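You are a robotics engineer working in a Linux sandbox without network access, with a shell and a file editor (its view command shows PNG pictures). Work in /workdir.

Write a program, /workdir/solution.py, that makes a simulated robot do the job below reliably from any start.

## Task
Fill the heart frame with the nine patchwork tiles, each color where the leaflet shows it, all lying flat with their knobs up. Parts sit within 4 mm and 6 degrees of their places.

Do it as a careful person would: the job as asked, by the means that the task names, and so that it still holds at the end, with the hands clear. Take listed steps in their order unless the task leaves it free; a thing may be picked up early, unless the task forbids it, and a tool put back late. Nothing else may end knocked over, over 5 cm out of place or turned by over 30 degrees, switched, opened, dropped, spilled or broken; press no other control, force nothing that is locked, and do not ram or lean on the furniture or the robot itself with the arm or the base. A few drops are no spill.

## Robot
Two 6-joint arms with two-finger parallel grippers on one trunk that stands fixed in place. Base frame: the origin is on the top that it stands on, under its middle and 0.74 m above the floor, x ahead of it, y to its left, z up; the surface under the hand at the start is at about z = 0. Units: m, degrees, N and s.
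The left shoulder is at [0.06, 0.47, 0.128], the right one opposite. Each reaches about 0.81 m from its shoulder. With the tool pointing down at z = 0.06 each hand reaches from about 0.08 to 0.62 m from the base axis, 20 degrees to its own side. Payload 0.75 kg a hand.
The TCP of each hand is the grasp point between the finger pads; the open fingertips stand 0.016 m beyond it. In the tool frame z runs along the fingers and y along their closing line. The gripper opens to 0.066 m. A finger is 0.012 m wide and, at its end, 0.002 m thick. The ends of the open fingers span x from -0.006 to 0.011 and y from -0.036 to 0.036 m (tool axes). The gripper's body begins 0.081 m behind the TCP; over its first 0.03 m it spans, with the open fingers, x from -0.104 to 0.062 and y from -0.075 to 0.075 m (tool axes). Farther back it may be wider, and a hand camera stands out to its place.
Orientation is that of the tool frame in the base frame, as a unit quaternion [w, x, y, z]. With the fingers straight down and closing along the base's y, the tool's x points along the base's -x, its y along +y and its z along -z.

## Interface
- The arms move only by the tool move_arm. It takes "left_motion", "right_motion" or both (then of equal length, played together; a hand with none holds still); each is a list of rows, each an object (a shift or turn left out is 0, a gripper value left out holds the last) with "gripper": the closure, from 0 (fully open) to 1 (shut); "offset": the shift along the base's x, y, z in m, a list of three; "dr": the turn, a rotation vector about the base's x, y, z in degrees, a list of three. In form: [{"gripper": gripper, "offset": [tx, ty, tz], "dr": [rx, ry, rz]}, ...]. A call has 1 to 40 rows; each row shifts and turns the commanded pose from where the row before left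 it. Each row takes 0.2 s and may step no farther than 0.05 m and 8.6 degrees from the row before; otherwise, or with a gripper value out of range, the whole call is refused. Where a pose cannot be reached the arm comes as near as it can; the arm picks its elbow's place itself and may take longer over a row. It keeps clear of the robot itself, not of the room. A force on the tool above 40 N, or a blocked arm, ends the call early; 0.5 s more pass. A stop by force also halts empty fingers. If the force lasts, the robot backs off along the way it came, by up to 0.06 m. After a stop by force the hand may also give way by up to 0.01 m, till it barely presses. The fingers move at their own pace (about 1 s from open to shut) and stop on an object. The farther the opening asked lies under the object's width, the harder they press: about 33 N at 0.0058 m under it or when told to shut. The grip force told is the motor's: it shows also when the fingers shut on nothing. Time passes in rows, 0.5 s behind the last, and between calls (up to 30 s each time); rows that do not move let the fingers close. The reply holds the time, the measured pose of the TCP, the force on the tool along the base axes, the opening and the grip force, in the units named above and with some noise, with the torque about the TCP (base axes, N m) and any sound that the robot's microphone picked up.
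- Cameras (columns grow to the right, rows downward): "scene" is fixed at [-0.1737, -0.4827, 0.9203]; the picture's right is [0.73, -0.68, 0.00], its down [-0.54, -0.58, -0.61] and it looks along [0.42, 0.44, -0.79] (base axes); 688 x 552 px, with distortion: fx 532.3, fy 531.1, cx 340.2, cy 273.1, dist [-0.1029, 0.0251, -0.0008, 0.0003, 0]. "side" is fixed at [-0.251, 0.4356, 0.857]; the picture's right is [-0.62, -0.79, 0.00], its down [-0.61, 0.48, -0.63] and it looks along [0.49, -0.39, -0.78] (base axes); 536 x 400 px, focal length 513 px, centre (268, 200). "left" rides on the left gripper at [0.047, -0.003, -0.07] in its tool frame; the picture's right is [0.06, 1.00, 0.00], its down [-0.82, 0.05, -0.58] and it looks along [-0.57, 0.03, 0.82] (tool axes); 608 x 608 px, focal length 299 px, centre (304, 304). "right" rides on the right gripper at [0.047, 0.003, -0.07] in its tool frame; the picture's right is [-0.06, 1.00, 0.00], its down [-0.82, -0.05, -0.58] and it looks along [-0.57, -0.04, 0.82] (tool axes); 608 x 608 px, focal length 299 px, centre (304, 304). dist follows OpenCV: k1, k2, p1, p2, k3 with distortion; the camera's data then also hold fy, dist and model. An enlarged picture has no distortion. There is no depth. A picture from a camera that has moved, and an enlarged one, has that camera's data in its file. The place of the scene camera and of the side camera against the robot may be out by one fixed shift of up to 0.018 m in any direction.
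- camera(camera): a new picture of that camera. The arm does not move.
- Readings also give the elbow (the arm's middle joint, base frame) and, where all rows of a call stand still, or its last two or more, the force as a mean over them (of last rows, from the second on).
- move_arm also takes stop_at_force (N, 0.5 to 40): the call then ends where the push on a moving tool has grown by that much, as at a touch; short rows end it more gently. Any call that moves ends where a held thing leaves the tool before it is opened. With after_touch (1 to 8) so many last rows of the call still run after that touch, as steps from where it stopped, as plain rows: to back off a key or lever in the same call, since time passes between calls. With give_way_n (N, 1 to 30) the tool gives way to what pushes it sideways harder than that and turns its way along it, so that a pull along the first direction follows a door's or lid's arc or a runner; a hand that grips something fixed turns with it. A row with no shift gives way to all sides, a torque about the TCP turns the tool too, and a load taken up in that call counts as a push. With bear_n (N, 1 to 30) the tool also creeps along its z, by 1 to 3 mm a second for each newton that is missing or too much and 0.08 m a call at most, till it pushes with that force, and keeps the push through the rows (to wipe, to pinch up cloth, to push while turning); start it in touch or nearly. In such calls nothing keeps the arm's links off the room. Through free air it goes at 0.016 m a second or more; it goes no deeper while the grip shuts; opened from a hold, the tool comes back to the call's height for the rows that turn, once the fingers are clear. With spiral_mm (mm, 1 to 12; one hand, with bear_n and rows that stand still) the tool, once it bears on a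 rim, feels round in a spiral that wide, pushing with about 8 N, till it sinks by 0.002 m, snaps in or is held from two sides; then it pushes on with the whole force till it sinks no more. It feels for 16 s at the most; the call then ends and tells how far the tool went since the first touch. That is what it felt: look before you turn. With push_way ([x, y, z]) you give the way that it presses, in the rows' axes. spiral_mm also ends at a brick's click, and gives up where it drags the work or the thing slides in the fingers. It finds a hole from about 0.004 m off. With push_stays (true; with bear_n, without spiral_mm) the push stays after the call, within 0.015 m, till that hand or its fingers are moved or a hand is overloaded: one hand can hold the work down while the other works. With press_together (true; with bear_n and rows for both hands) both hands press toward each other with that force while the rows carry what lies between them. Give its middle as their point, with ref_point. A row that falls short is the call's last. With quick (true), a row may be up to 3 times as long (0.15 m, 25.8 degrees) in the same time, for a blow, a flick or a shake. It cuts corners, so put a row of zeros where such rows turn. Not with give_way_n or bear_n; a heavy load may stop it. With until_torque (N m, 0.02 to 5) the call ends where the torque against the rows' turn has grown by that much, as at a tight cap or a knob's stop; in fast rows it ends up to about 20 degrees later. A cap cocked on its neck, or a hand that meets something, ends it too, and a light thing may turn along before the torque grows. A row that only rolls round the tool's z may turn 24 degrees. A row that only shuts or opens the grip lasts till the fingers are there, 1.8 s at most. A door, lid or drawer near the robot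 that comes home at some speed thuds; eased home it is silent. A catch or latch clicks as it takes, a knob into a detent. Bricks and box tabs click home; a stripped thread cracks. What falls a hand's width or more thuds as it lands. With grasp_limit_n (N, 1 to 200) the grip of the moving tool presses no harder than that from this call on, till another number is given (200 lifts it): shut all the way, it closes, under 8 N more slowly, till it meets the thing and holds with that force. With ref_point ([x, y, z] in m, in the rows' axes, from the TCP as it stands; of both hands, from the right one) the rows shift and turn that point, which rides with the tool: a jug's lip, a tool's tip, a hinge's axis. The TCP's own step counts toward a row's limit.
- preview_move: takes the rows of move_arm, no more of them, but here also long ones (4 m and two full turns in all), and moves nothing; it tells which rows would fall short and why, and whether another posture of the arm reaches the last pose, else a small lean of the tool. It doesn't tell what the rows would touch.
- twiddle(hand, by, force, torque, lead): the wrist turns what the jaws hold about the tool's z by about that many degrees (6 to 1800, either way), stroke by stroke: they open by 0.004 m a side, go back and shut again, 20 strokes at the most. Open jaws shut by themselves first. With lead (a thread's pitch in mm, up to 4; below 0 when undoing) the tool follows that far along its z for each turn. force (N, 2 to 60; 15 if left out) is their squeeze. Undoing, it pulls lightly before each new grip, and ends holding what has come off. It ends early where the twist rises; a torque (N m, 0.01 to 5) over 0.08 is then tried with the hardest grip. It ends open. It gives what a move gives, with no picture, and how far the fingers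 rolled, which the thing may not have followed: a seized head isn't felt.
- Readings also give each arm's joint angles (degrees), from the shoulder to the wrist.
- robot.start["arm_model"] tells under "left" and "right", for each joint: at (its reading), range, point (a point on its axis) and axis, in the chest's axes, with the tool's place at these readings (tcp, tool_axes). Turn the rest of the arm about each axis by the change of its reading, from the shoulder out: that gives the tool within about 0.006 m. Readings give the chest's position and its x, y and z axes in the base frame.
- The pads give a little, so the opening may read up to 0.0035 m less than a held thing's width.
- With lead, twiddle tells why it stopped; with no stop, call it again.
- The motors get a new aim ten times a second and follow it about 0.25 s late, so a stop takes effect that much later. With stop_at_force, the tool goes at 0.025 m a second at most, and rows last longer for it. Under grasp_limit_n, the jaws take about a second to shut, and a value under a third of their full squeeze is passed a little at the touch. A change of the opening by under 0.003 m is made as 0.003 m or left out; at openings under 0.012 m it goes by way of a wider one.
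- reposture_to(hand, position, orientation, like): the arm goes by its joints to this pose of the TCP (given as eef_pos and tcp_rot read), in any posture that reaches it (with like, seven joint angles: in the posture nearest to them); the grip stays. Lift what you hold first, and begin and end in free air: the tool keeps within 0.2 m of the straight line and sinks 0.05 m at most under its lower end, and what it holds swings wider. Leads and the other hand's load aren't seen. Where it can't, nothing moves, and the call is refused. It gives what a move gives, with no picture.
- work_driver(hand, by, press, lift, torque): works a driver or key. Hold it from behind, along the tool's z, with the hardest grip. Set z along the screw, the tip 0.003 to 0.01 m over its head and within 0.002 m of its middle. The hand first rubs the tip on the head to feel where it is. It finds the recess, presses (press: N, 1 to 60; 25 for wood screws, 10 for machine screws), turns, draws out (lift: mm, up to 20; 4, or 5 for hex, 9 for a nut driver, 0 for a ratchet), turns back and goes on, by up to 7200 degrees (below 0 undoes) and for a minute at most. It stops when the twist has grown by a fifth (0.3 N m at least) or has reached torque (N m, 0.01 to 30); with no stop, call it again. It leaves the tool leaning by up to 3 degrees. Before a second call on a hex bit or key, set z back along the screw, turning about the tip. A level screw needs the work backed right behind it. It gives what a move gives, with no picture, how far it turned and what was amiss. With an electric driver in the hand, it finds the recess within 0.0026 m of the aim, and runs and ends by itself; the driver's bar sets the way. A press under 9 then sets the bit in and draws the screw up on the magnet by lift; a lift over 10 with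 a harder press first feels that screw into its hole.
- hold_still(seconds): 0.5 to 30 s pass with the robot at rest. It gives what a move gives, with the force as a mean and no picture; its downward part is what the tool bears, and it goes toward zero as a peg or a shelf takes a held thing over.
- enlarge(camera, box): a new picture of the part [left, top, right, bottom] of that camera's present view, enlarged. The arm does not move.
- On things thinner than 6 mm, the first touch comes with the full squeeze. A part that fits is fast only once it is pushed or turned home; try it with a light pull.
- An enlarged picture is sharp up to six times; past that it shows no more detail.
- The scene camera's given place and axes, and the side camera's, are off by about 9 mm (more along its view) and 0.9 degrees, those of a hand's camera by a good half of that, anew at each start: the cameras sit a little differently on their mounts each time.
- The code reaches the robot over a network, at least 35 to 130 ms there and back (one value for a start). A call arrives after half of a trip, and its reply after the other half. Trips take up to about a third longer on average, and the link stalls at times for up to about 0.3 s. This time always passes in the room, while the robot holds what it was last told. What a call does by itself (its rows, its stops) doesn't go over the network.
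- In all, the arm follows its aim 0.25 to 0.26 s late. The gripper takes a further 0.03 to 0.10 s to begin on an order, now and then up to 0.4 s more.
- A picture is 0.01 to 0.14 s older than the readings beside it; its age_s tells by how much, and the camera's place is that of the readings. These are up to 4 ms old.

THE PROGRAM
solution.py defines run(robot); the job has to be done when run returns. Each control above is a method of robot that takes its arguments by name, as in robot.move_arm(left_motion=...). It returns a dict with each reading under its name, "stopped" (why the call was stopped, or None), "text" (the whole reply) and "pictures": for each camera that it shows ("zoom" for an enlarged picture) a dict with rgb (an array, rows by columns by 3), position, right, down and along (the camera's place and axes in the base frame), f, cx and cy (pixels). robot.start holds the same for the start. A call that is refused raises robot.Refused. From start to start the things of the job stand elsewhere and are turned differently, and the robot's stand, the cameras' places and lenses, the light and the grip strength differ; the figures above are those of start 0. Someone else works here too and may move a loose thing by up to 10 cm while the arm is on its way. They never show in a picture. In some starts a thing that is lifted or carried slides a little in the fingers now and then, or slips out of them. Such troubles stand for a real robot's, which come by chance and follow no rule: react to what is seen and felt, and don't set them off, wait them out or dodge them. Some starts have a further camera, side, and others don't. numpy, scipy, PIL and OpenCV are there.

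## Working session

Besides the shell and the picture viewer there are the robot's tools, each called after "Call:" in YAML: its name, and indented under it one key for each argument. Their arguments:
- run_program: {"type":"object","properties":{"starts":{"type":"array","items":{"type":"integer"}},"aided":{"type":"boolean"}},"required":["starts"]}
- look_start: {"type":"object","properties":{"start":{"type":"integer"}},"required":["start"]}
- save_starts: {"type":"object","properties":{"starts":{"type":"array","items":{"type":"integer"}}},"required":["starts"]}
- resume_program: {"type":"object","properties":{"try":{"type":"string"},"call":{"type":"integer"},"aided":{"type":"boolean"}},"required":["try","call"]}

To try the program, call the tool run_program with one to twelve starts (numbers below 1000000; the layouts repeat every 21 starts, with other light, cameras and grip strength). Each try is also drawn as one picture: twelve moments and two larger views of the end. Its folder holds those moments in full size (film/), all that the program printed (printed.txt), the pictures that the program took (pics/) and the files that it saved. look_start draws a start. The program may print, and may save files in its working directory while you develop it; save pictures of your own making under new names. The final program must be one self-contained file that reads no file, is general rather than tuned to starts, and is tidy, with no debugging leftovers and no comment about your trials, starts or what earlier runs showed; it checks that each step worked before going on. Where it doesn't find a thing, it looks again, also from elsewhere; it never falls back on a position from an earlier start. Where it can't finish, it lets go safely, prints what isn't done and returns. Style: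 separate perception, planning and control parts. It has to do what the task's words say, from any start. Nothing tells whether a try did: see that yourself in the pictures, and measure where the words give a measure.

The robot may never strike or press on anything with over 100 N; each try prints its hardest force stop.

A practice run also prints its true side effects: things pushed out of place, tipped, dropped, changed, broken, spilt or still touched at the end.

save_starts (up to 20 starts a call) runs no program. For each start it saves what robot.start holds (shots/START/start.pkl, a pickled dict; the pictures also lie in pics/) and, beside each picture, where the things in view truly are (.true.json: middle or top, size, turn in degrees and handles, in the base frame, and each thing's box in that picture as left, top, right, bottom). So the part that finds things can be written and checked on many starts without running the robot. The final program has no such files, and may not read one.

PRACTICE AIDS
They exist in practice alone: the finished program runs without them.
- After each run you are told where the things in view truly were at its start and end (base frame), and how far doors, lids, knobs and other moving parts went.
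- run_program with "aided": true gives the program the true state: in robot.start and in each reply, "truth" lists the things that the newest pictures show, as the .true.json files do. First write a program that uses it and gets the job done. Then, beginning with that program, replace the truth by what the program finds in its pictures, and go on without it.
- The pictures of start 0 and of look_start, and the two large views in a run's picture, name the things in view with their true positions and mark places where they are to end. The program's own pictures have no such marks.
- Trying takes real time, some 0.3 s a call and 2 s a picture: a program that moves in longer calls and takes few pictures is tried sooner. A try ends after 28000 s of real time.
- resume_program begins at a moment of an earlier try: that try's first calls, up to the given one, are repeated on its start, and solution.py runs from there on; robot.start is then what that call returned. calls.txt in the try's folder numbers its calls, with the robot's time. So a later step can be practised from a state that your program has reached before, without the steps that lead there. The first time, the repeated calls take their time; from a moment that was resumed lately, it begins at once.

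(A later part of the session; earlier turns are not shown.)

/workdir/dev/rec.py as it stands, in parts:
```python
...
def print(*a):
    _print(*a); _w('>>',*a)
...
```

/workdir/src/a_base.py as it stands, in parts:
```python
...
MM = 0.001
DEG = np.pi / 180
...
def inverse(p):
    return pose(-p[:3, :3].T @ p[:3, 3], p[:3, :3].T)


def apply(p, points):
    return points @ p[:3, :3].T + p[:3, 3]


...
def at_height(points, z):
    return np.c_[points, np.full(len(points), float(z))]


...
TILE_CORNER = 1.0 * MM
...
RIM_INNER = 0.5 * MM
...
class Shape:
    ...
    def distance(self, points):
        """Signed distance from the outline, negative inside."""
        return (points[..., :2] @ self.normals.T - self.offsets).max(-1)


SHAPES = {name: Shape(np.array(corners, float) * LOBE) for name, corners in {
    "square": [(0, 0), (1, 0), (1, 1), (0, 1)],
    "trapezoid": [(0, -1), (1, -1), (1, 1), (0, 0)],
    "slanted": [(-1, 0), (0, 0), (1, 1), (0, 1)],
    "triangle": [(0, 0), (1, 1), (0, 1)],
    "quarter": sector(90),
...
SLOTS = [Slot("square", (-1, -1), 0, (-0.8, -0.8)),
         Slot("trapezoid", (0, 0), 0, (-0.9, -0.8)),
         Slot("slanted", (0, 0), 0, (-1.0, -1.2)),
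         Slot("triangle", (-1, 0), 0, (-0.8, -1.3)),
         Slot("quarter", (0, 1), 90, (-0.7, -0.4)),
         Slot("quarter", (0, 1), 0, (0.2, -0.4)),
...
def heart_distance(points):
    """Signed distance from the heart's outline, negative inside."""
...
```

```bash
cd /workdir && cat src/a_base.py
```

```text
"""Fill the heart frame with the nine patchwork tiles as the leaflet shows them.

Perception fits the outlines of the frame and the tiles to the hand cameras' pictures and keeps
their poses, together with the errors of the arms, in one filter. Planning chooses the hand, the
grasp on the knob and the way into the gap. Control moves the arms, and checks each step by sight.
"""
from collections import Counter
from contextlib import suppress
from dataclasses import dataclass
from itertools import product

import cv2
import numpy as np
from scipy.ndimage import maximum_filter1d, uniform_filter1d
from scipy.optimize import minimize
from scipy.spatial.transform import Rotation

MM = 0.001
DEG = np.pi / 180
SIDES = ("left", "right")
OTHER_SIDE = {"left": "right", "right": "left"}
UP = np.array([0.0, 0.0, 1.0])
FINGERS_DOWN = np.diag([-1.0, 1.0, -1.0])


# ======================================================================================
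# Geometry: poses are 4 x 4 matrices, small motions are (shift, turn) six-vectors
# ======================================================================================

def turn(vector):
    return cv2.Rodrigues(np.asarray(vector, float).reshape(3, 1))[0]


def turn_vector(matrix):
    return Rotation.from_matrix(matrix).as_rotvec()


def pose(place=(0, 0, 0), axes=None):
    result = np.eye(4)
    result[:3, 3] = place
    if axes is not None:
        result[:3, :3] = axes
    return result


def flat_pose(x, y, z, yaw):
    return pose((x, y, z), turn(UP * yaw))


def motion_pose(motion):
    return pose(motion[:3], turn(motion[3:]))


def pose_motion(p):
    return np.r_[p[:3, 3], turn_vector(p[:3, :3])]


def inverse(p):
    return pose(-p[:3, :3].T @ p[:3, 3], p[:3, :3].T)


def apply(p, points):
    return points @ p[:3, :3].T + p[:3, 3]


def shifted(p, shift):
    return pose(p[:3, 3] + shift, p[:3, :3])


def blend(a, b, share):
    swing = turn_vector(b[:3, :3] @ a[:3, :3].T)
    return pose(a[:3, 3] + share * (b[:3, 3] - a[:3, 3]), turn(swing * share) @ a[:3, :3])


def adjoint(p):
    """Turns a small motion given in the axes of p into one given in the outer axes."""
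    result = np.zeros((6, 6))
    result[:3, :3] = result[3:, 3:] = p[:3, :3]
    result[:3, 3:] = np.cross(p[:3, 3], p[:3, :3].T).T
    return result


def yaw_of(p):
    return np.arctan2(p[1, 0] - p[0, 1], p[0, 0] + p[1, 1])


def tilt_of(p):
    return np.arccos(np.clip(p[2, 2], -1, 1))


def levelled(p, z):
    return flat_pose(p[0, 3], p[1, 3], z, yaw_of(p))


def unit(vectors):
    return vectors / np.maximum(np.linalg.norm(vectors, axis=-1, keepdims=True), 1e-12)


def at_height(points, z):
    return np.c_[points, np.full(len(points), float(z))]


def spread(across, height, tilt, yaw):
    """Standard deviations of a pose, from millimetres and degrees."""
    return np.array([across * MM, across * MM, height * MM, tilt * DEG, tilt * DEG, yaw * DEG])


# ======================================================================================
# The kit: a heart made of a square and two half discs, cut into nine pieces.
# Frame axes: origin in the middle of the square at the height of the rim, x and y
# along the square's sides, away from the heart's tip.
# ======================================================================================

LOBE = 70 * MM
TILE_INSET = 0.5 * MM
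TILE_CORNER = 1.0 * MM
TILE_THICKNESS = 8 * MM
KNOB_RADIUS = 8 * MM
KNOB_SHOULDER = 16.7 * MM
KNOB_HEIGHT = 21 * MM
RIM_INNER = 0.5 * MM
RIM_OUTER = 15.5 * MM
POCKET_DEPTH = 8.5 * MM
FRAME_WALL = 26 * MM
FRAME_HEIGHT = 29 * MM
BOARD_THICKNESS = 9 * MM
LOBE_CENTRES = np.array([[LOBE, 0.0], [0.0, LOBE]])
LEAFLET_WIDTH = 420 * MM
LEAFLET_LENGTH = 310 * MM
LEAFLET_SLOPE = np.array([np.cos(60 * DEG), 0.0, np.sin(60 * DEG)])
HEART_MIDDLE = np.array([7 * MM, 7 * MM, 0.0])


def sector(angle):
    arc = np.linspace(0, angle, round(angle / 3) + 1) * DEG
    return np.vstack([[0, 0], np.c_[np.cos(arc), np.sin(arc)]])


def grid_points(half, step):
    ticks = np.arange(-round(half / step), round(half / step) + 1) * step
    return np.stack(np.meshgrid(ticks, ticks, indexing="ij"), axis=-1)


class Shape:
    """A convex outline about its centroid, where the knob stands."""

    def __init__(self, corners, inset=TILE_INSET):
        following = np.roll(corners, -1, axis=0)
        cross = corners[:, 0] * following[:, 1] - corners[:, 1] * following[:, 0]
        self.centroid = (corners + following).T @ cross / (3 * cross.sum())
        along = unit(following - corners)
        self.normals = np.c_[along[:, 1], -along[:, 0]]
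        before = np.roll(self.normals, 1, axis=0)
        mitre = (before + self.normals) / (1 + (before * self.normals).sum(1))[:, None]
        self.corners = corners - self.centroid - inset * mitre
        self.core = self.corners - TILE_CORNER * mitre
        self.offsets = (self.corners * self.normals).sum(1)
        self.radius = np.linalg.norm(self.corners, axis=1).max()
        self.edge, self.edge_normals = self._edge_samples()
        grid = grid_points(self.radius, 3 * MM).reshape(-1, 2)
        clear_of_knob = np.linalg.norm(grid, axis=1) > KNOB_RADIUS + 3 * MM
        self.face = grid[(self.distance(grid) < -2.5 * MM) & clear_of_knob]

    def _edge_samples(self):
        points, normals = [], []
        for a, b, normal in zip(self.core, np.roll(self.core, -1, axis=0), self.normals):
            count = max(1, round(np.linalg.norm(b - a) / (2.4 * MM)))
            for share in (np.arange(count) + 0.5) / count:
                points.append(a + share * (b - a) + TILE_CORNER * normal)
                normals.append(normal)
        return np.array(points), np.array(normals)

    def distance(self, points):
        """Signed distance from the outline, negative inside."""
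        return (points[..., :2] @ self.normals.T - self.offsets).max(-1)


SHAPES = {name: Shape(np.array(corners, float) * LOBE) for name, corners in {
    "square": [(0, 0), (1, 0), (1, 1), (0, 1)],
    "trapezoid": [(0, -1), (1, -1), (1, 1), (0, 0)],
    "slanted": [(-1, 0), (0, 0), (1, 1), (0, 1)],
    "triangle": [(0, 0), (1, 1), (0, 1)],
    "quarter": sector(90),
    "wedge": sector(45),
}.items()}
SYMMETRY = {"square": 4, "slanted": 2}
KNOB = Shape(sector(360)[1:-1:6] * KNOB_RADIUS, inset=0)

# Each tile by its colour: its shape.
TILES = {"scarlet": "square", "white": "trapezoid", "teal": "slanted", "brown": "triangle",
         "pink": "quarter", "cream": "quarter", "red": "quarter",
         "purple": "wedge", "green": "wedge"}


class Slot:
    """A piece's place in the frame, and the small shift from it that spares the most room."""

    def __init__(self, kind, origin, yaw, snug):
        self.kind = kind
        corner = flat_pose(origin[0] * LOBE, origin[1] * LOBE, TILE_THICKNESS - POCKET_DEPTH,
                           yaw * DEG)
        self.pose = corner @ pose(np.r_[SHAPES[kind].centroid, 0])
        self.snug = np.r_[snug, 0] * MM

    def poses(self):
        """The poses in which the tile fills the slot."""
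        count = SYMMETRY.get(self.kind, 1)
        return [self.pose @ flat_pose(0, 0, 0, 2 * np.pi * k / count) for k in range(count)]


# In the order of the leaflet's steps: the middle, the quarters, the wedges.
SLOTS = [Slot("square", (-1, -1), 0, (-0.8, -0.8)),
         Slot("trapezoid", (0, 0), 0, (-0.9, -0.8)),
         Slot("slanted", (0, 0), 0, (-1.0, -1.2)),
         Slot("triangle", (-1, 0), 0, (-0.8, -1.3)),
         Slot("quarter", (0, 1), 90, (-0.7, -0.4)),
         Slot("quarter", (0, 1), 0, (0.2, -0.4)),
         Slot("quarter", (1, 0), 0, (-0.8, 0.8)),
         Slot("wedge", (1, 0), -90, (-1.1, -0.6)),
         Slot("wedge", (1, 0), -45, (-0.6, 0.2))]


def tile_shape(tile):
    return SHAPES[TILES[tile]]


def heart_distance(points):
    """Signed distance from the heart's outline, negative inside."""
    x, y = points[..., 0], points[..., 1]

    def half(along, across):
        beyond = np.stack([-along - LOBE, np.abs(across) - LOBE])
        box = np.linalg.norm(np.maximum(beyond, 0), axis=0) + np.minimum(beyond.max(0), 0)
        return np.where(along > LOBE, np.hypot(along - LOBE, across) - LOBE, box)

    return np.minimum(half(x, y), half(y, x))


def rim_distance(points):
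    """Signed distance from the frame's rim as seen from above, negative on it."""
    return np.abs(heart_distance(points) - RIM_OUTER / 2) - RIM_OUTER / 2


def heart_outline(step=3 * MM):
    """Points along the heart's outline and its outward normals there."""
    run = np.arange(-LOBE + step, LOBE, step)
    arc = np.arange(-90 * DEG, 76 * DEG, step / LOBE)
    radial = np.c_[np.cos(arc), np.sin(arc)]
    points = np.vstack([np.c_[run, np.full(len(run), -LOBE)], LOBE_CENTRES[0] + LOBE * radial])
    normals = np.vstack([np.tile([0.0, -1.0], (len(run), 1)), radial])
    return np.vstack([points, points[:, ::-1]]), np.vstack([normals, normals[:, ::-1]])


HEART, HEART_NORMALS = heart_outline()


# ======================================================================================
# The robot's build
# ======================================================================================

STRAIGHTEST_ELBOW = 20 * DEG
PAD_MIDDLE = np.array([1, 0, 8.5]) * MM
FULL_OPENING = 66 * MM
# A finger's outline as its camera sees it, in tool axes, y counted from the pad.
FINGER_OUTLINE = np.array([[-27.3, 6.6, -50], [-3.94, -0.1, 16], [6, -0.1, 16], [6, 1.67, 16],
                           [13.3, 18, -20], [16.4, 24.8, -35], [21, 42, -37],
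                           [-27.3, 90, -50], [-120, 150, -50], [-120, -33, -50]]) * MM


class Linkage:
    """An arm's kinematics. Angles: waist, shoulder, elbow, forearm roll, wrist, tool roll."""

    def __init__(self, start, side):
        model = start["arm_model"][side]
        chest = pose(start["chest position"], np.array(start["chest axes"]).T)
        points = apply(chest, np.array(model["point"] + [model["tcp"]]))
        self.shoulder = points[1]
        self.lengths = np.linalg.norm(np.diff(points[[1, 3, 5, 7]], axis=0), axis=1)
        moving = [0, 1, 3, 4, 5, 6]
        now = self.angles(pose(points[7], chest[:3, :3] @ np.array(model["tool_axes"]).T))
        self.zeros = (now - np.array(model["at"])[moving] * DEG) * [0, 1, 1, 0, 1, 0]
        self.limits = np.array(model["range"])[moving] * DEG + self.zeros[:, None]
        self.limits[2, 0] = STRAIGHTEST_ELBOW

    def angles(self, tool):
        """Joint angles for one tool pose or many; beyond reach the elbow comes out straight."""
        upper, fore, hand = self.lengths
        x, y, z = (tool[..., :3, 3] - hand * tool[..., :3, 2] - self.shoulder).T
        waist = np.arctan2(y, x)
        bend = (x**2 + y**2 + z**2 - upper**2 - fore**2) / (2 * upper * fore)
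        elbow = np.arccos(np.clip(bend, -1, 1))
        shoulder = (np.arctan2(np.hypot(x, y), z)
                    - np.arctan2(fore * np.sin(elbow), upper + fore * np.cos(elbow)))
        forearm = Rotation.from_euler("ZY", np.stack([waist, shoulder + elbow], axis=-1))
        rest = forearm.inv().as_matrix() @ tool[..., :3, :3]
        return np.stack([waist, shoulder, elbow, np.arctan2(rest[..., 1, 2], rest[..., 0, 2]),
                         np.arccos(np.clip(rest[..., 2, 2], -1, 1)),
                         np.arctan2(rest[..., 2, 1], -rest[..., 2, 0])], axis=-1)

    def chain(self, angles):
        """The tool's pose, and a point on and the direction of each joint's axis."""
        upper, fore, hand = self.lengths
        link = pose(self.shoulder)
        points, axes = [], []
        for angle, axis, length in zip(angles, (2, 1, 1, 2, 1, 2), (0, upper, fore, 0, hand, 0)):
            points.append(link[:3, 3])
            axes.append(link[:3, axis])
            swing = turn(np.eye(3)[axis] * angle)
            link = link @ pose(swing[:, 2] * length, swing)
        return link, np.array(points), np.array(axes)

    def tool(self, angles):
        return self.chain(angles)[0]

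    def leeway(self, angles):
        """How far each joint is from the end of its range."""
        return np.minimum(angles - self.limits[:, 0], self.limits[:, 1] - angles)

    def overhang(self, angles):
        """How far the upper arm stands out sideways beyond its shoulder."""
        forward = self.lengths[0] * np.sin(angles[..., 1] - self.zeros[1])
        return forward * np.sin(angles[..., 0]) * np.sign(self.shoulder[1])


def read_tool(reply, side):
    w, x, y, z = reply[side + "_tcp_rot"]
    return pose(reply[side + "_eef_pos"], Rotation.from_quat([x, y, z, w]).as_matrix())
```

```bash
cd /workdir/dev && cat lib.py u.py ed.py rec.py | head -150; cat > t_play.py <<'EOF'
# how far can each tile be from its place when all nine lie flat in the frame?
from lib import *
from scipy.optimize import linprog
np.set_printoptions(precision=2,suppress=True,linewidth=200)
P=[s.pose for s in SLOTS];S=[SHAPES[s.kind] for s in SLOTS]
A=[];b=[]
def row(i,p,n):
    r=np.zeros(27);d=p-P[i][:2,3];r[3*i:3*i+3]=[n[0],n[1],d[0]*n[1]-d[1]*n[0]];return r
for i in range(9):
    pts=[];ns=[]
    for k,c in enumerate(S[i].core):
        for n in (S[i].normals[k],S[i].normals[k-1]): pts.append(c+TILE_CORNER*n);ns.append(n)
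    pts=apply(P[i],at_height(np.array(pts),0));ns=np.array(ns)@P[i][:2,:2].T
    for p,n in zip(pts,ns):
        g=RIM_INNER-heart_distance(p)
        if g<1.1*MM and heart_distance(p+np.r_[n,0]*MM)-heart_distance(p)>0.95*MM: A.append(row(i,p[:2],n));b.append(g)
        for j in range(9):
            if j!=i:
                q=apply(inverse(P[j]),p+np.r_[n,0]*1.05*MM)
                if S[j].distance(q)<0: A.append(row(i,p[:2],n)-row(j,p[:2],n));b.append(MM)
A=np.array(A);b=np.array(b)*1e3
for i in range(9):
    best=[]
    for a in np.arange(0,360,10)*DEG:
        r=linprog(-row(i,P[i][:2,3],np.array([np.cos(a),np.sin(a)])),A,b,bounds=(None,None))
        best.append((-r.fun,a/DEG))
    print(i,SLOTS[i].kind,np.array(max(best)))
EOF
python t_play.py; ls ../runs/017_start347/pics | grep png | tail -45 | tr '\n' ' '; cat ../runs/017_start347/pics/621_zoom.json
```

```text
import glob,sys,time
sys.path.insert(0,'/workdir/dev')
from u import loadrec,unpack,sheet
for _f in sorted(glob.glob('/workdir/src/*.py')): exec(compile(open(_f).read(),_f,'exec'))
def dbg(*a): print(*a)
DEFAULT=['scarlet','white','teal','brown','pink','cream','red','purple','green']
def truth_list(things):
    """(kind,size) -> pose of tile top / frame rim assuming flat"""
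    out=[]
    for t in things:
        n=t['name'];c=np.array(t['centre']);H=flat_pose(*c,t['yaw']*DEG);A=flat_pose(0,0,0,45*DEG)
        if n=='heart frame': out.append((FRAME,H@pose((0,-0.10925+0.07*2**.5,0.0145))@A,t))
        elif 'tile' in n:
            kind=n.split()[0]
            for s,name in zip(SLOTS,DEFAULT):
                if s.kind!=kind: continue
                P=apply(A@s.pose,at_height(SHAPES[kind].core,0))[:,:2];size=P.max(0)-P.min(0)+0.002
                if abs(size-t['size'][:2]).max()>0.005: continue
                T=H@pose(np.r_[-(P.max(0)+P.min(0))/2,-0.006])@A@s.pose
                out.append((name,T,t))
    return out
def truth_err(name,T,things):
    best=None
    for n,P,t in truth_list(things):
        if n==name:
            per=360/SYMMETRY.get(TILES.get(name),1)
            e=np.r_[(T[:3,3]-P[:3,3])*1e3,(yaw_of(inverse(P)@T)/DEG+per/2)%per-per/2,tilt_of(T)/DEG-t['tilt']]
            if best is None or np.abs(e).sum()<np.abs(best).sum(): best=e
    return best
def overlay(p,good_only=False):
    im=np.uint8(p.rgb.clip(0,255)).copy()
    cs,_=cv2.findContours(p.covered,cv2.RETR_EXTERNAL,cv2.CHAIN_APPROX_SIMPLE);cv2.drawContours(im,cs,-1,(0,100,255),1)
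    for name,fit,view in getattr(p,'fits',[]):
        if fit.motion is None or (good_only and fit.match<0.7): continue
        now=view@motion_pose(fit.motion);e=MODELS[name].edges(inverse(now)[:3,3],p.focal)
        uv=p.project(apply(now,e.points));col=(0,255,0) if fit.match>0.7 else (255,0,255)
        for u in uv[p.shows(uv)]: im[int(round(u[1])),int(round(u[0]))]=col
        u=np.clip(uv.mean(0),20,540).astype(int);cv2.putText(im,'%s %.2f'%(name[:3],fit.match),(int(u[0]),int(u[1])),0,0.4,col,1)
    return im
import pickle,cv2,numpy as np
from PIL import Image
np.set_printoptions(precision=2,suppress=True,linewidth=170)
def load(path):
    st,log=pickle.load(open(path,'rb'))
    for e in log:
        if e['kind']=='pic': e['pic']['rgb']=cv2.imdecode(e['pic']['jpg'],1)
    return st,log
def sheet(ims,path,cols=3,size=None):
    if size: ims=[cv2.resize(i,(size,size*i.shape[0]//i.shape[1]),interpolation=cv2.INTER_AREA) for i in ims]
    h=max(i.shape[0] for i in ims);w=max(i.shape[1] for i in ims)
    W=Image.new('RGB',(w*min(cols,len(ims)),h*((len(ims)+cols-1)//cols)))
    for i,m in enumerate(ims): W.paste(Image.fromarray(m),((i%cols)*w,(i//cols)*h))
    W.save(path)
import glob
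def loadrec(d):
    L=[]
    for f in sorted(glob.glob(d+'/rec*.pkl')): L+=pickle.load(open(f,'rb'))
    return L
def unpack(r):
    r=dict(r); r['pictures']={k:dict(p,rgb=cv2.imdecode(p['png'],1)) for k,p in r.get('pictures',{}).items()}
    return r
def edit(path,*pairs):
    path='/workdir/'+path;s=open(path).read()
    for a,b in zip(pairs[::2],pairs[1::2]):
        if isinstance(a,tuple):
            assert s.count(a[0])==1,(path,a[0],s.count(a[0]))
            i=s.index(a[0]);j=s.index(a[1],i+1) if a[1] else len(s);s=s[:i]+b+s[j:]
        else:
            assert s.count(a)==1,(path,a,s.count(a));s=s.replace(a,b)
    open(path,'w').write(s)


# ---- dev recorder ----
import pickle as _pk, time as _time
class _Rec:
    def __init__(s,robot):
        s._r=robot; s.Refused=robot.Refused; s.start=robot.start; s.log=[]; s.n=0; s.size=0; s.count=0
        s.log.append(('start',{},s._pack(robot.start)))
    def _pack(s,r):
        r=dict(r); ps={}
        for k,p in r.get('pictures',{}).items():
            p=dict(p); p['png']=cv2.imencode('.png',p.pop('rgb'))[1]; s.size+=len(p['png']); ps[k]=p
        r['pictures']=ps; return r
    def flush(s):
        _pk.dump(s.log,open('rec%02d.pkl'%s.n,'wb')); s.n+=1; s.log=[]; s.size=0
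    def __getattr__(s,name):
        def call(**kw):
            s.count+=1
            try: r=getattr(s._r,name)(**kw)
            except s.Refused as e:
                s.log.append((name,kw,{'refused':str(e)})); print('REFUSED',s.count,name,e); raise
            s.log.append((name,kw,s._pack(r)))
            if r.get('stopped'): print('STOPPED',s.count,r['stopped'])
            for k in r:
                if 'sound' in k or 'hear' in k or 'short' in k or 'reach' in k: dbg('NOTE',s.count,k,r[k])
            if s.size>25e6: s.flush()
            return r
        return call
_inner_run=run
_REC=[None]
_LOG=[None]
_print=print
def _w(*a):
    if _LOG[0] is None: _LOG[0]=open('log.txt','w')
    _print(*a,file=_LOG[0],flush=True)
def print(*a):
    _print(*a); _w('>>',*a)
def dbg(*a):
    _w('[%d]'%_REC[0].count,*[np.array2string(np.asarray(x),precision=1,suppress_small=True,max_line_width=200,floatmode='fixed') if isinstance(x,(np.ndarray,float,np.floating)) else x for x in a])
def dbg_picture(job,p):
    import os
    fits=getattr(p,'fits',[])
    dbg('    pic',' '.join('%s%s:%d/%d/%.0f%s'%('' if f.ok else '!',n[:3]+('~%d'%(f.vag*1e3) if f.vag>0.002 else ''),f.seen*100,f.match*100,f.maha,('J%.2f' if f.jumped else 'j%.2f')%f.ratio if f.ratio>1.03 else '') for n,f,v in fits if f.ok is not None))
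    im=np.uint8(p.rgb.clip(0,255)).copy()
    cs,_=cv2.findContours(p.covered,cv2.RETR_EXTERNAL,cv2.CHAIN_APPROX_SIMPLE);cv2.drawContours(im,cs,-1,(0,100,255),1)
    for name,fit,view in fits:
        if fit.motion is None: continue
        now=view@motion_pose(fit.motion);e=MODELS[name].edges(inverse(now)[:3,3],p.focal)
        uv=p.project(apply(now,e.points));col=(0,255,0) if fit.ok else (255,0,255)
        for u in uv[p.shows(uv)&(~job.eyes._hider(p.side,name)(now,e.points) if job.belief.knows(name) else True)]: im[int(round(u[1])),int(round(u[0]))]=col
    cv2.imwrite('ov%03d.jpg'%_REC[0].count,im[...,::-1],[1,90,cv2.IMWRITE_JPEG_SAMPLING_FACTOR,0x111111])
def dbg_snap(job,side,tile):
    d=dict(job.belief.__dict__);d.pop('linkages')
    _REC[0].log.append(('snap',{},_pk.loads(_pk.dumps(dict(n=_REC[0].count,belief=d,balance=job.eyes.balance,seated=job.eyes.seated,side=side,tile=tile,opening=job.arms[side].opening,lost=job.eyes.frame_lost)))))
def dbg_state(job):
    out=[]
    for t in job.belief.riders(FRAME):
        T=job.belief.local[t];S=min(job.slots[t].poses(),key=lambda S:abs(yaw_of(inverse(S)@T)))
        out.append('%s(%.1f %.1f %.1fd)'%(t[:3],*((T-S)[:2,3]*1e3),yaw_of(inverse(S)@T)/DEG))
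    dbg('STATE',*out,job.belief.pose(FRAME)[:3,3]*1e3,yaw_of(job.belief.pose(FRAME))/DEG)
def run(robot):
    r=_REC[0]=_Rec(robot); t0=_time.time(); c0=_time.process_time()
    try: _inner_run(r)
    except Exception as e:
        import traceback; print('CRASH',repr(e),[(f.name,f.lineno) for f in traceback.extract_tb(e.__traceback__)][1:])
    finally:
        r.flush(); print('wall %.0f cpu %.0f'%(_time.time()-t0,_time.process_time()-c0))
0 square [ 5.25 80.  ]
1 trapezoid [ 8.18 80.  ]
2 slanted [ 6.84 20.  ]
3 triangle [ 9.42 60.  ]
4 quarter [  8.13 280.  ]
5 quarter [  7.01 300.  ]
6 quarter [  5.75 150.  ]
7 wedge [ 9.36 80.  ]
8 wedge [  8.6 130. ]
548_zoom.png 549_zoom.png 553_right.png 554_zoom.png 555_zoom.png 556_zoom.png 557_zoom.png 558_zoom.png 559_zoom.png 560_zoom.png 561_zoom.png 565_left.png 568_left.png 571_left.png 574_left.png 577_left.png 579_left.png 581_left.png 583_left.png 585_left.png 587_left.png 590_left.png 592_left.png 597_left.png 598_zoom.png 600_left.png 601_zoom.png 602_zoom.png 603_zoom.png 604_zoom.png 605_zoom.png 606_zoom.png 607_zoom.png 608_zoom.png 609_zoom.png 612_right.png 613_zoom.png 614_zoom.png 615_zoom.png 616_zoom.png 617_zoom.png 618_zoom.png 619_zoom.png 620_zoom.png 621_zoom.png {"position": [0.1352, -0.1048, 0.2119], "right": [-0.8184, 0.5508, 0.1643], "down": [0.3824, 0.3083, 0.871], "along": [0.4291, 0.7756, -0.4629], "f": 1325.1, "cx": -64.4, "cy": 625.8, "age_s": 0.044}
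```

```bash
cd /workdir && sed -n 1,330p src/b_vision.py
```

```text
# ======================================================================================
# Perception 1: pictures, and fitting a known outline to their edges
# ======================================================================================

def camera_pose(data):
    axes = np.array([data["right"], data["down"], data["along"]]).T
    return pose(data["position"], Rotation.from_matrix(axes).as_matrix())


def chroma(rgb):
    """Red and blue against green, free of brightness."""
    return (rgb[..., [0, 2]] - rgb[..., [1]]) / (rgb.sum(-1, keepdims=True) + 6)


class Picture:
    """A hand camera's picture, and the things whose poses it has confirmed or put in doubt."""

    def __init__(self, data, side, opening):
        self.side = side
        self.opening = opening
        self.camera = camera_pose(data)
        self.rgb = cv2.GaussianBlur(np.asarray(data["rgb"], np.float32), (0, 0), 0.6)
        self.size = np.array(self.rgb.shape[1::-1])
        self.focal = data["f"]
        self.centre = np.array([data["cx"], data["cy"]]) - 0.5
        self.covered = np.zeros(self.rgb.shape[:2], np.uint8)
        self.confirmed, self.doubted = set(), set()

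    def project(self, points):
        return self.focal * points[..., :2] / np.maximum(points[..., 2:], MM) + self.centre

    def colours(self, pixels, method=cv2.INTER_LINEAR):
        grid = np.float32(pixels).reshape(len(pixels), -1, 2)
        values = cv2.remap(self.rgb, grid, None, method, borderMode=cv2.BORDER_REPLICATE)
        return np.maximum(values, 0).reshape(pixels.shape[:-1] + (3,))

    def shows(self, pixels):
        """Which pixels lie in the picture and are not covered by the fingers."""
        inside = ((pixels > 3) & (pixels < self.size - 4)).all(-1)
        index = np.clip(pixels, 0, self.size - 1).astype(int)
        return inside & (self.covered[index[..., 1], index[..., 0]] == 0)

    def cover_fingers(self, tool_view):
        for outline in finger_outlines(self.opening):
            polygon = np.int32(np.round(self.project(apply(tool_view, outline))))
            cv2.fillPoly(self.covered, [polygon], 1)
            cv2.polylines(self.covered, [polygon], True, 1, round(0.037 * self.focal))


class Edges:
    """Samples along a model's edges. Inward points to the face whose colour is known;
    on_face tells if that face borders the edge; stretch numbers the bit of the outline that
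    the sample belongs to, if any; doubt is added uncertainty in pixels."""

    def __init__(self):
        self.table = np.zeros((0, 12))

    def add(self, points, along, inward, on_face=True, stretch=-1, doubt=0.0):
        rows = np.zeros((len(points), 12))
        rows[:, :3], rows[:, 3:6], rows[:, 6:9] = points, along, inward
        rows[:, 9], rows[:, 10], rows[:, 11] = on_face, stretch, doubt
        self.table = np.vstack([self.table, rows])

    def add_wall(self, outline, normals, depth, eye, focal):
        """The upper edge of an upright wall, and its foot where the eye sees the wall."""
        top, outward = at_height(outline, 0), at_height(normals, 0)
        along = np.cross(UP, outward)
        sight = eye - top
        width = focal * depth * (sight * outward).sum(1) / (sight**2).sum(1)
        wide = width > 3.5
        stretch = len(self.table) + np.arange(len(top))
        self.add(top, along, -outward, True, stretch, np.where(wide, 0, width.clip(0) / 2))
        self.add(top[wide] - depth * UP, along[wide], UP, False, stretch[wide])

    def keep(self, chosen):
        self.table = self.table[chosen]

    points = property(lambda self: self.table[:, :3])
    along = property(lambda self: self.table[:, 3:6])
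    inward = property(lambda self: self.table[:, 6:9])
    on_face = property(lambda self: self.table[:, 9] > 0)
    stretch = property(lambda self: self.table[:, 10])
    main = property(lambda self: self.on_face & (self.stretch >= 0))
    doubt = property(lambda self: self.table[:, 11])


class TileModel:
    def __init__(self, shape):
        self.shape = shape
        self.face = at_height(shape.face, 0)

    def edges(self, eye, focal):
        edges = Edges()
        edges.add_wall(self.shape.edge, self.shape.edge_normals, TILE_THICKNESS, eye, focal)
        angles = np.arange(0, 360, 15) * DEG
        radial = np.c_[np.cos(angles), np.sin(angles), 0 * angles]
        facing = (radial @ eye - KNOB_RADIUS) / max(eye[2], MM)
        ring = radial[(facing < 0) & (facing > -0.9)]
        edges.add(ring * KNOB_RADIUS + KNOB_SHOULDER * UP, np.cross(UP, ring), ring,
                  doubt=0.3 * MM * focal / np.linalg.norm(eye))
        return edges


class FrameModel:
    face = np.vstack([at_height(HEART + HEART_NORMALS * d * MM, 0) for d in (5, 11)])

    @staticmethod
    def edges(eye, focal):
        edges = Edges()
        edges.add_wall(HEART + HEART_NORMALS * RIM_INNER, -HEART_NORMALS, POCKET_DEPTH, eye, focal)
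        outer = HEART + HEART_NORMALS * RIM_OUTER
        real = heart_distance(outer) > RIM_OUTER - 0.01 * MM
        edges.add_wall(outer[real], HEART_NORMALS[real], FRAME_WALL, eye, focal)
        return edges


def finger_outlines(opening):
    return [(FINGER_OUTLINE + [0, opening / 2, 0]) * [1, sign, 1] for sign in (1, -1)]


class FingersModel:
    def __init__(self, opening):
        self.outlines = finger_outlines(opening)
        self.face = np.vstack([np.linspace(0.7 * o[4] + 0.3 * o[1], 0.7 * o[0] + 0.3 * o[1], 24)[4:-4]
                               for o in self.outlines])

    def edges(self, eye, focal):
        edges = Edges()
        for outline, sign in zip(self.outlines, (1, -1)):
            for first, count, inward in ((0, 24, sign), (1, 8, sign), (3, 24, -sign)):
                a, b = outline[first], outline[first + 1]
                edges.add(np.linspace(a, b, count + 2)[1:-1], unit(b - a), [0, inward, 0],
                          stretch=len(edges.table) + np.arange(count))
        return edges


@dataclass
class Fit:
    """What a picture tells about a small correction of a pose."""

    information: np.ndarray = None
    pull: np.ndarray = None
    vagueness: float = 0.0  # how unsure the outline's place was beforehand
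    seen: float = 0.0  # the share of the outline that is in view
    match: float = 0.0  # the share of that which lies on an edge
    support: float = 0.0  # how well the edges bear it out
    colour: np.ndarray = None


def edge_candidates(picture, pixels, normals, reach, on_face, face_colours):
    """For each sample the best few edges along its normal: offsets in pixels and scores."""
    steps = np.arange(-reach - 3, reach + 3.25, 0.5)
    line = pixels[:, None] + steps[None, :, None] * normals[:, None]
    sideways = (normals[:, ::-1] * [1, -1])[:, None]
    profile = np.mean([picture.colours(line + k * sideways, cv2.INTER_CUBIC)
                       for k in (-2, -1, 0, 1, 2)], axis=0)
    slope = np.linalg.norm(np.gradient(profile, 0.5, axis=1), axis=2)
    contrast = slope / (profile.mean(2) + 25)

    inner = np.roll(profile, -5, axis=1)
    face_chroma = chroma(face_colours)
    scatter = np.linalg.inv(2 * np.cov(face_chroma.T) + 0.02**2 * np.eye(2))
    off_colour = chroma(inner) - np.median(face_chroma, axis=0)
    unlike = np.einsum("nsi,ij,nsj->ns", off_colour, scatter, off_colour)
    darker = np.log((np.median(face_colours.mean(1)) + 15) / (inner.mean(2) + 15))
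    unlike = np.where(on_face[:, None], unlike + (darker / 0.25)**2,
                      unlike / 6 + (np.minimum(darker, 0) / 0.25)**2)
    score = contrast / (contrast + 0.05) * (0.3 + 0.7 / (1 + (unlike / 6)**2))
    score *= (slope >= maximum_filter1d(slope, 3, axis=1)) & (contrast > 0.018)
    score[:, np.abs(steps) > reach] = 0

    best = np.argsort(-score, axis=1)[:, :6].clip(1, len(steps) - 2)
    low, mid, high = (np.take_along_axis(slope, best + k, 1) for k in (-1, 0, 1))
    fine = np.clip(0.25 * (low - high) / np.minimum(low - 2 * mid + high, -1e-6), -0.25, 0.25)
    return steps[best] + fine, np.take_along_axis(score, best, 1)


def best_alignment(jacobian, offsets, scores, noise, doubt, prior, starts, widths):
    """Pulls each start onto the edge candidates while the tolerance narrows; keeps the best."""
    motions = starts
    for width in widths:
        miss = offsets[None] - (motions @ jacobian.T)[:, :, None]
        support = scores * np.exp(-0.5 * miss**2 / (width**2 + doubt[:, None]**2))
        chosen = offsets[np.arange(len(offsets)), support.argmax(2)]
        support = support.max(2)
        weighted = (support / (noise**2 + width**2))[:, :, None] * jacobian
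        information = weighted.transpose(0, 2, 1) @ jacobian
        pull = (weighted * chosen[:, :, None]).sum(1)
        motions = np.linalg.solve(information + prior, pull[:, :, None])[:, :, 0]
    best = np.argmax(0.4 * support.sum(1) - 0.5 * ((motions @ prior) * motions).sum(1))
    return motions[best], information[best], support[best]


def fit_outline(picture, model, view, covariance, hidden=None):
    """Fits a model to the picture's edges. View is its expected pose in camera axes,
    covariance the uncertainty of that, hidden(view, points) tells what other things cover."""
    random = np.random.default_rng(0)
    prior, root = np.linalg.inv(covariance), np.linalg.cholesky(covariance)
    motion, reach = np.zeros(6), np.inf
    for widest, tries in ((60, 96), (28, 64), (12, 32), (5, 8), (3, 1)):
        if widest > reach:
            continue
        now = view @ motion_pose(motion)

        def visible(points):
            shown = picture.shows(picture.project(apply(now, points)))
            return shown & ~hidden(now, points) if hidden and shown.any() else shown

        edges = model.edges(inverse(now)[:3, 3], picture.focal)
        whole = edges.main.sum()
        edges.keep(visible(edges.points))
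        face = model.face[visible(model.face)]
        if edges.main.sum() < 10 or len(face) < 8:
            return Fit()
        face_colours = picture.colours(picture.project(apply(now, face)))
        pixels = picture.project(apply(now, edges.points))

        def flow(direction):
            return (picture.project(apply(now, edges.points + 1e-5 * direction)) - pixels) / 1e-5

        normals = unit(flow(edges.along))[:, ::-1] * [1, -1]
        normals *= np.where((flow(edges.inward) * normals).sum(1) < 0, -1, 1)[:, None]
        shift = np.stack([(flow(axis) * normals).sum(1) for axis in np.eye(3)], axis=1)
        jacobian = np.c_[shift, np.cross(edges.points, shift)]
        scale, stray = np.linalg.norm(shift, axis=1), np.linalg.norm(jacobian @ root, axis=1)
        unsure = np.percentile(stray, 80)
        reach = round(np.clip(3.5 * unsure + 2, 3, widest))
        offsets, scores = edge_candidates(picture, pixels, normals, reach, edges.on_face, face_colours)
        scatter = random.normal(size=(tries, 6)) @ root.T * min(1.3, reach / (2.5 * unsure))
        scatter[0] = 0
        noise = np.sqrt(1 + (0.25 * MM * scale)**2 + (3 * edges.doubt)**2)
        motion, information, support = best_alignment(
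            jacobian, offsets + (jacobian @ motion)[:, None], scores, noise, edges.doubt, prior,
            motion + scatter, np.r_[np.geomspace(max(reach / 6, 1), 0.7, 8), 0.7])
    picture.motion = motion #DEV
    vagueness = np.percentile(stray / scale, 80)
    match = np.isin(edges.stretch[edges.main], edges.stretch[support > 0.15]).mean()
    return Fit(information, (information + prior) @ motion, vagueness, edges.main.sum() / whole,
               match, support.mean(), np.median(face_colours, axis=0))


def pierces(shape, low, high, points, eye):
    """Which sight lines from points to the eye pass through an upright prism."""
    normals = np.vstack([at_height(shape.normals, 0), UP, -UP])
    room = np.r_[shape.offsets, high, -low] - points @ normals.T
    speed = (eye - points) @ normals.T
    crossing = room / np.where(np.abs(speed) < 1e-9, 1e-9, speed)
    enter = np.where(speed < 0, crossing, 0).max(1)
    leave = np.where(speed < 0, 1, crossing).min(1)
    return leave > np.maximum(enter, 0) + 0.01


def behind_rim(points, eye):
    """Which points, in frame axes, the frame's wall hides from the eye."""
    share = -points[:, 2:] / np.maximum(eye[2] - points[:, 2:], MM)
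    at_rim = heart_distance(points + share * (eye - points))
    inside = heart_distance(points) < RIM_OUTER / 2
    return (points[:, 2] < -3 * MM) & np.where(inside, at_rim > RIM_INNER, at_rim < RIM_OUTER)


# ======================================================================================
# Perception 2: finding things by colour and shape in a view from above
# ======================================================================================

BOARD_COLOUR = np.array([85.0, 95.0, 108.0])
# Chroma and log brightness against the board, and how far the chroma may stray.
PALETTE = {
    "scarlet": (0.335, 0.044, -0.14, 0.04), "red": (0.415, 0.047, -0.26, 0.04),
    "pink": (0.143, 0.057, 0.33, 0.02), "purple": (0.09, 0.194, -0.05, 0.03),
    "green": (-0.097, -0.108, 0.0, 0.03), "teal": (-0.174, 0.02, 0.05, 0.03),
    "brown": (0.116, -0.072, -0.32, 0.016), "cream": (0.011, -0.041, 0.45, 0.008),
    "white": (-0.003, 0.003, 0.53, 0.008), "board": (-0.034, 0.044, -0.05, 0.01),
    "wood": (0.04, -0.068, 0.25, 0.009), "shade": (0.05, -0.075, -0.25, 0.012),
    "dark": (0.0, 0.0, -0.9, 0.04),
}
TWINS = {"scarlet": "red", "red": "scarlet"}
RIM_COLOUR = "brown"
KNOB_COLOURS = ("wood", "shade", "cream")
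CELL = 2.5 * MM
WORK_AREA = np.mgrid[0:0.7:CELL, -0.65:0.65:CELL, :1][..., 0].transpose(1, 2, 0)


def balanced(rgb, balance):
    """White-balanced colours; an overexposed channel counts as the brightest."""
    result = rgb * balance
    return np.where(rgb > 248, result.max(-1, keepdims=True), result)


def colour_misfit(rgb, name):
    """How many standard deviations white-balanced colours lie from a palette colour."""
    red, blue, brightness, stray = PALETTE[name]
    lighter = np.log((rgb.mean(-1) + 2) / BOARD_COLOUR.mean()) - brightness
    return np.sqrt(((chroma(rgb) - [red, blue])**2).sum(-1) / stray**2 + (lighter / 0.25)**2)


def colour_shares(rgb):
    """How likely each palette colour is, for white-balanced colours."""
    odds = {name: (1 + colour_misfit(rgb, name)**2 / 8)**-5 / PALETTE[name][3] for name in PALETTE}
    total = sum(odds.values()) + 0.01
    return {name: value / total for name, value in odds.items()}


class TopView:
    """A picture laid onto a level plane."""

    def __init__(self, picture, camera, height, slant):
        points = WORK_AREA + height * UP
        pixels = picture.project(apply(inverse(camera), points))
        steep = unit(camera[:3, 3] - points)[..., 2] > np.cos(slant)
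        valid = picture.shows(pixels) & steep
        left, top, wide, tall = cv2.boundingRect(np.uint8(valid))
        crop = np.s_[top:top + max(tall, 2), left:left + max(wide, 2)]
        self.crop, self.points, self.valid = crop, points[crop], valid[crop]
        self.rgb = picture.colours(pixels[crop])
        self.shares = {}

    def board_colour(self):
        """The board is the bluest of the large surfaces. None if too little of it shows."""
        rgb = self.rgb[self.valid]
        if len(rgb) < 2000:
            return None
        tint = chroma(rgb)
        blueness = np.where(np.abs(tint.sum(1)) < 0.07, tint[:, 1] - tint[:, 0], -1)
        counts, bounds = np.histogram(blueness, np.arange(-0.02, 0.22, 0.005))
        usual = bounds[uniform_filter1d(counts.astype(float), 5).argmax()]
        board = rgb[np.abs(blueness - usual) < 0.02]
        return np.median(board, axis=0) if len(board) > 0.15 * len(rgb) else None
```

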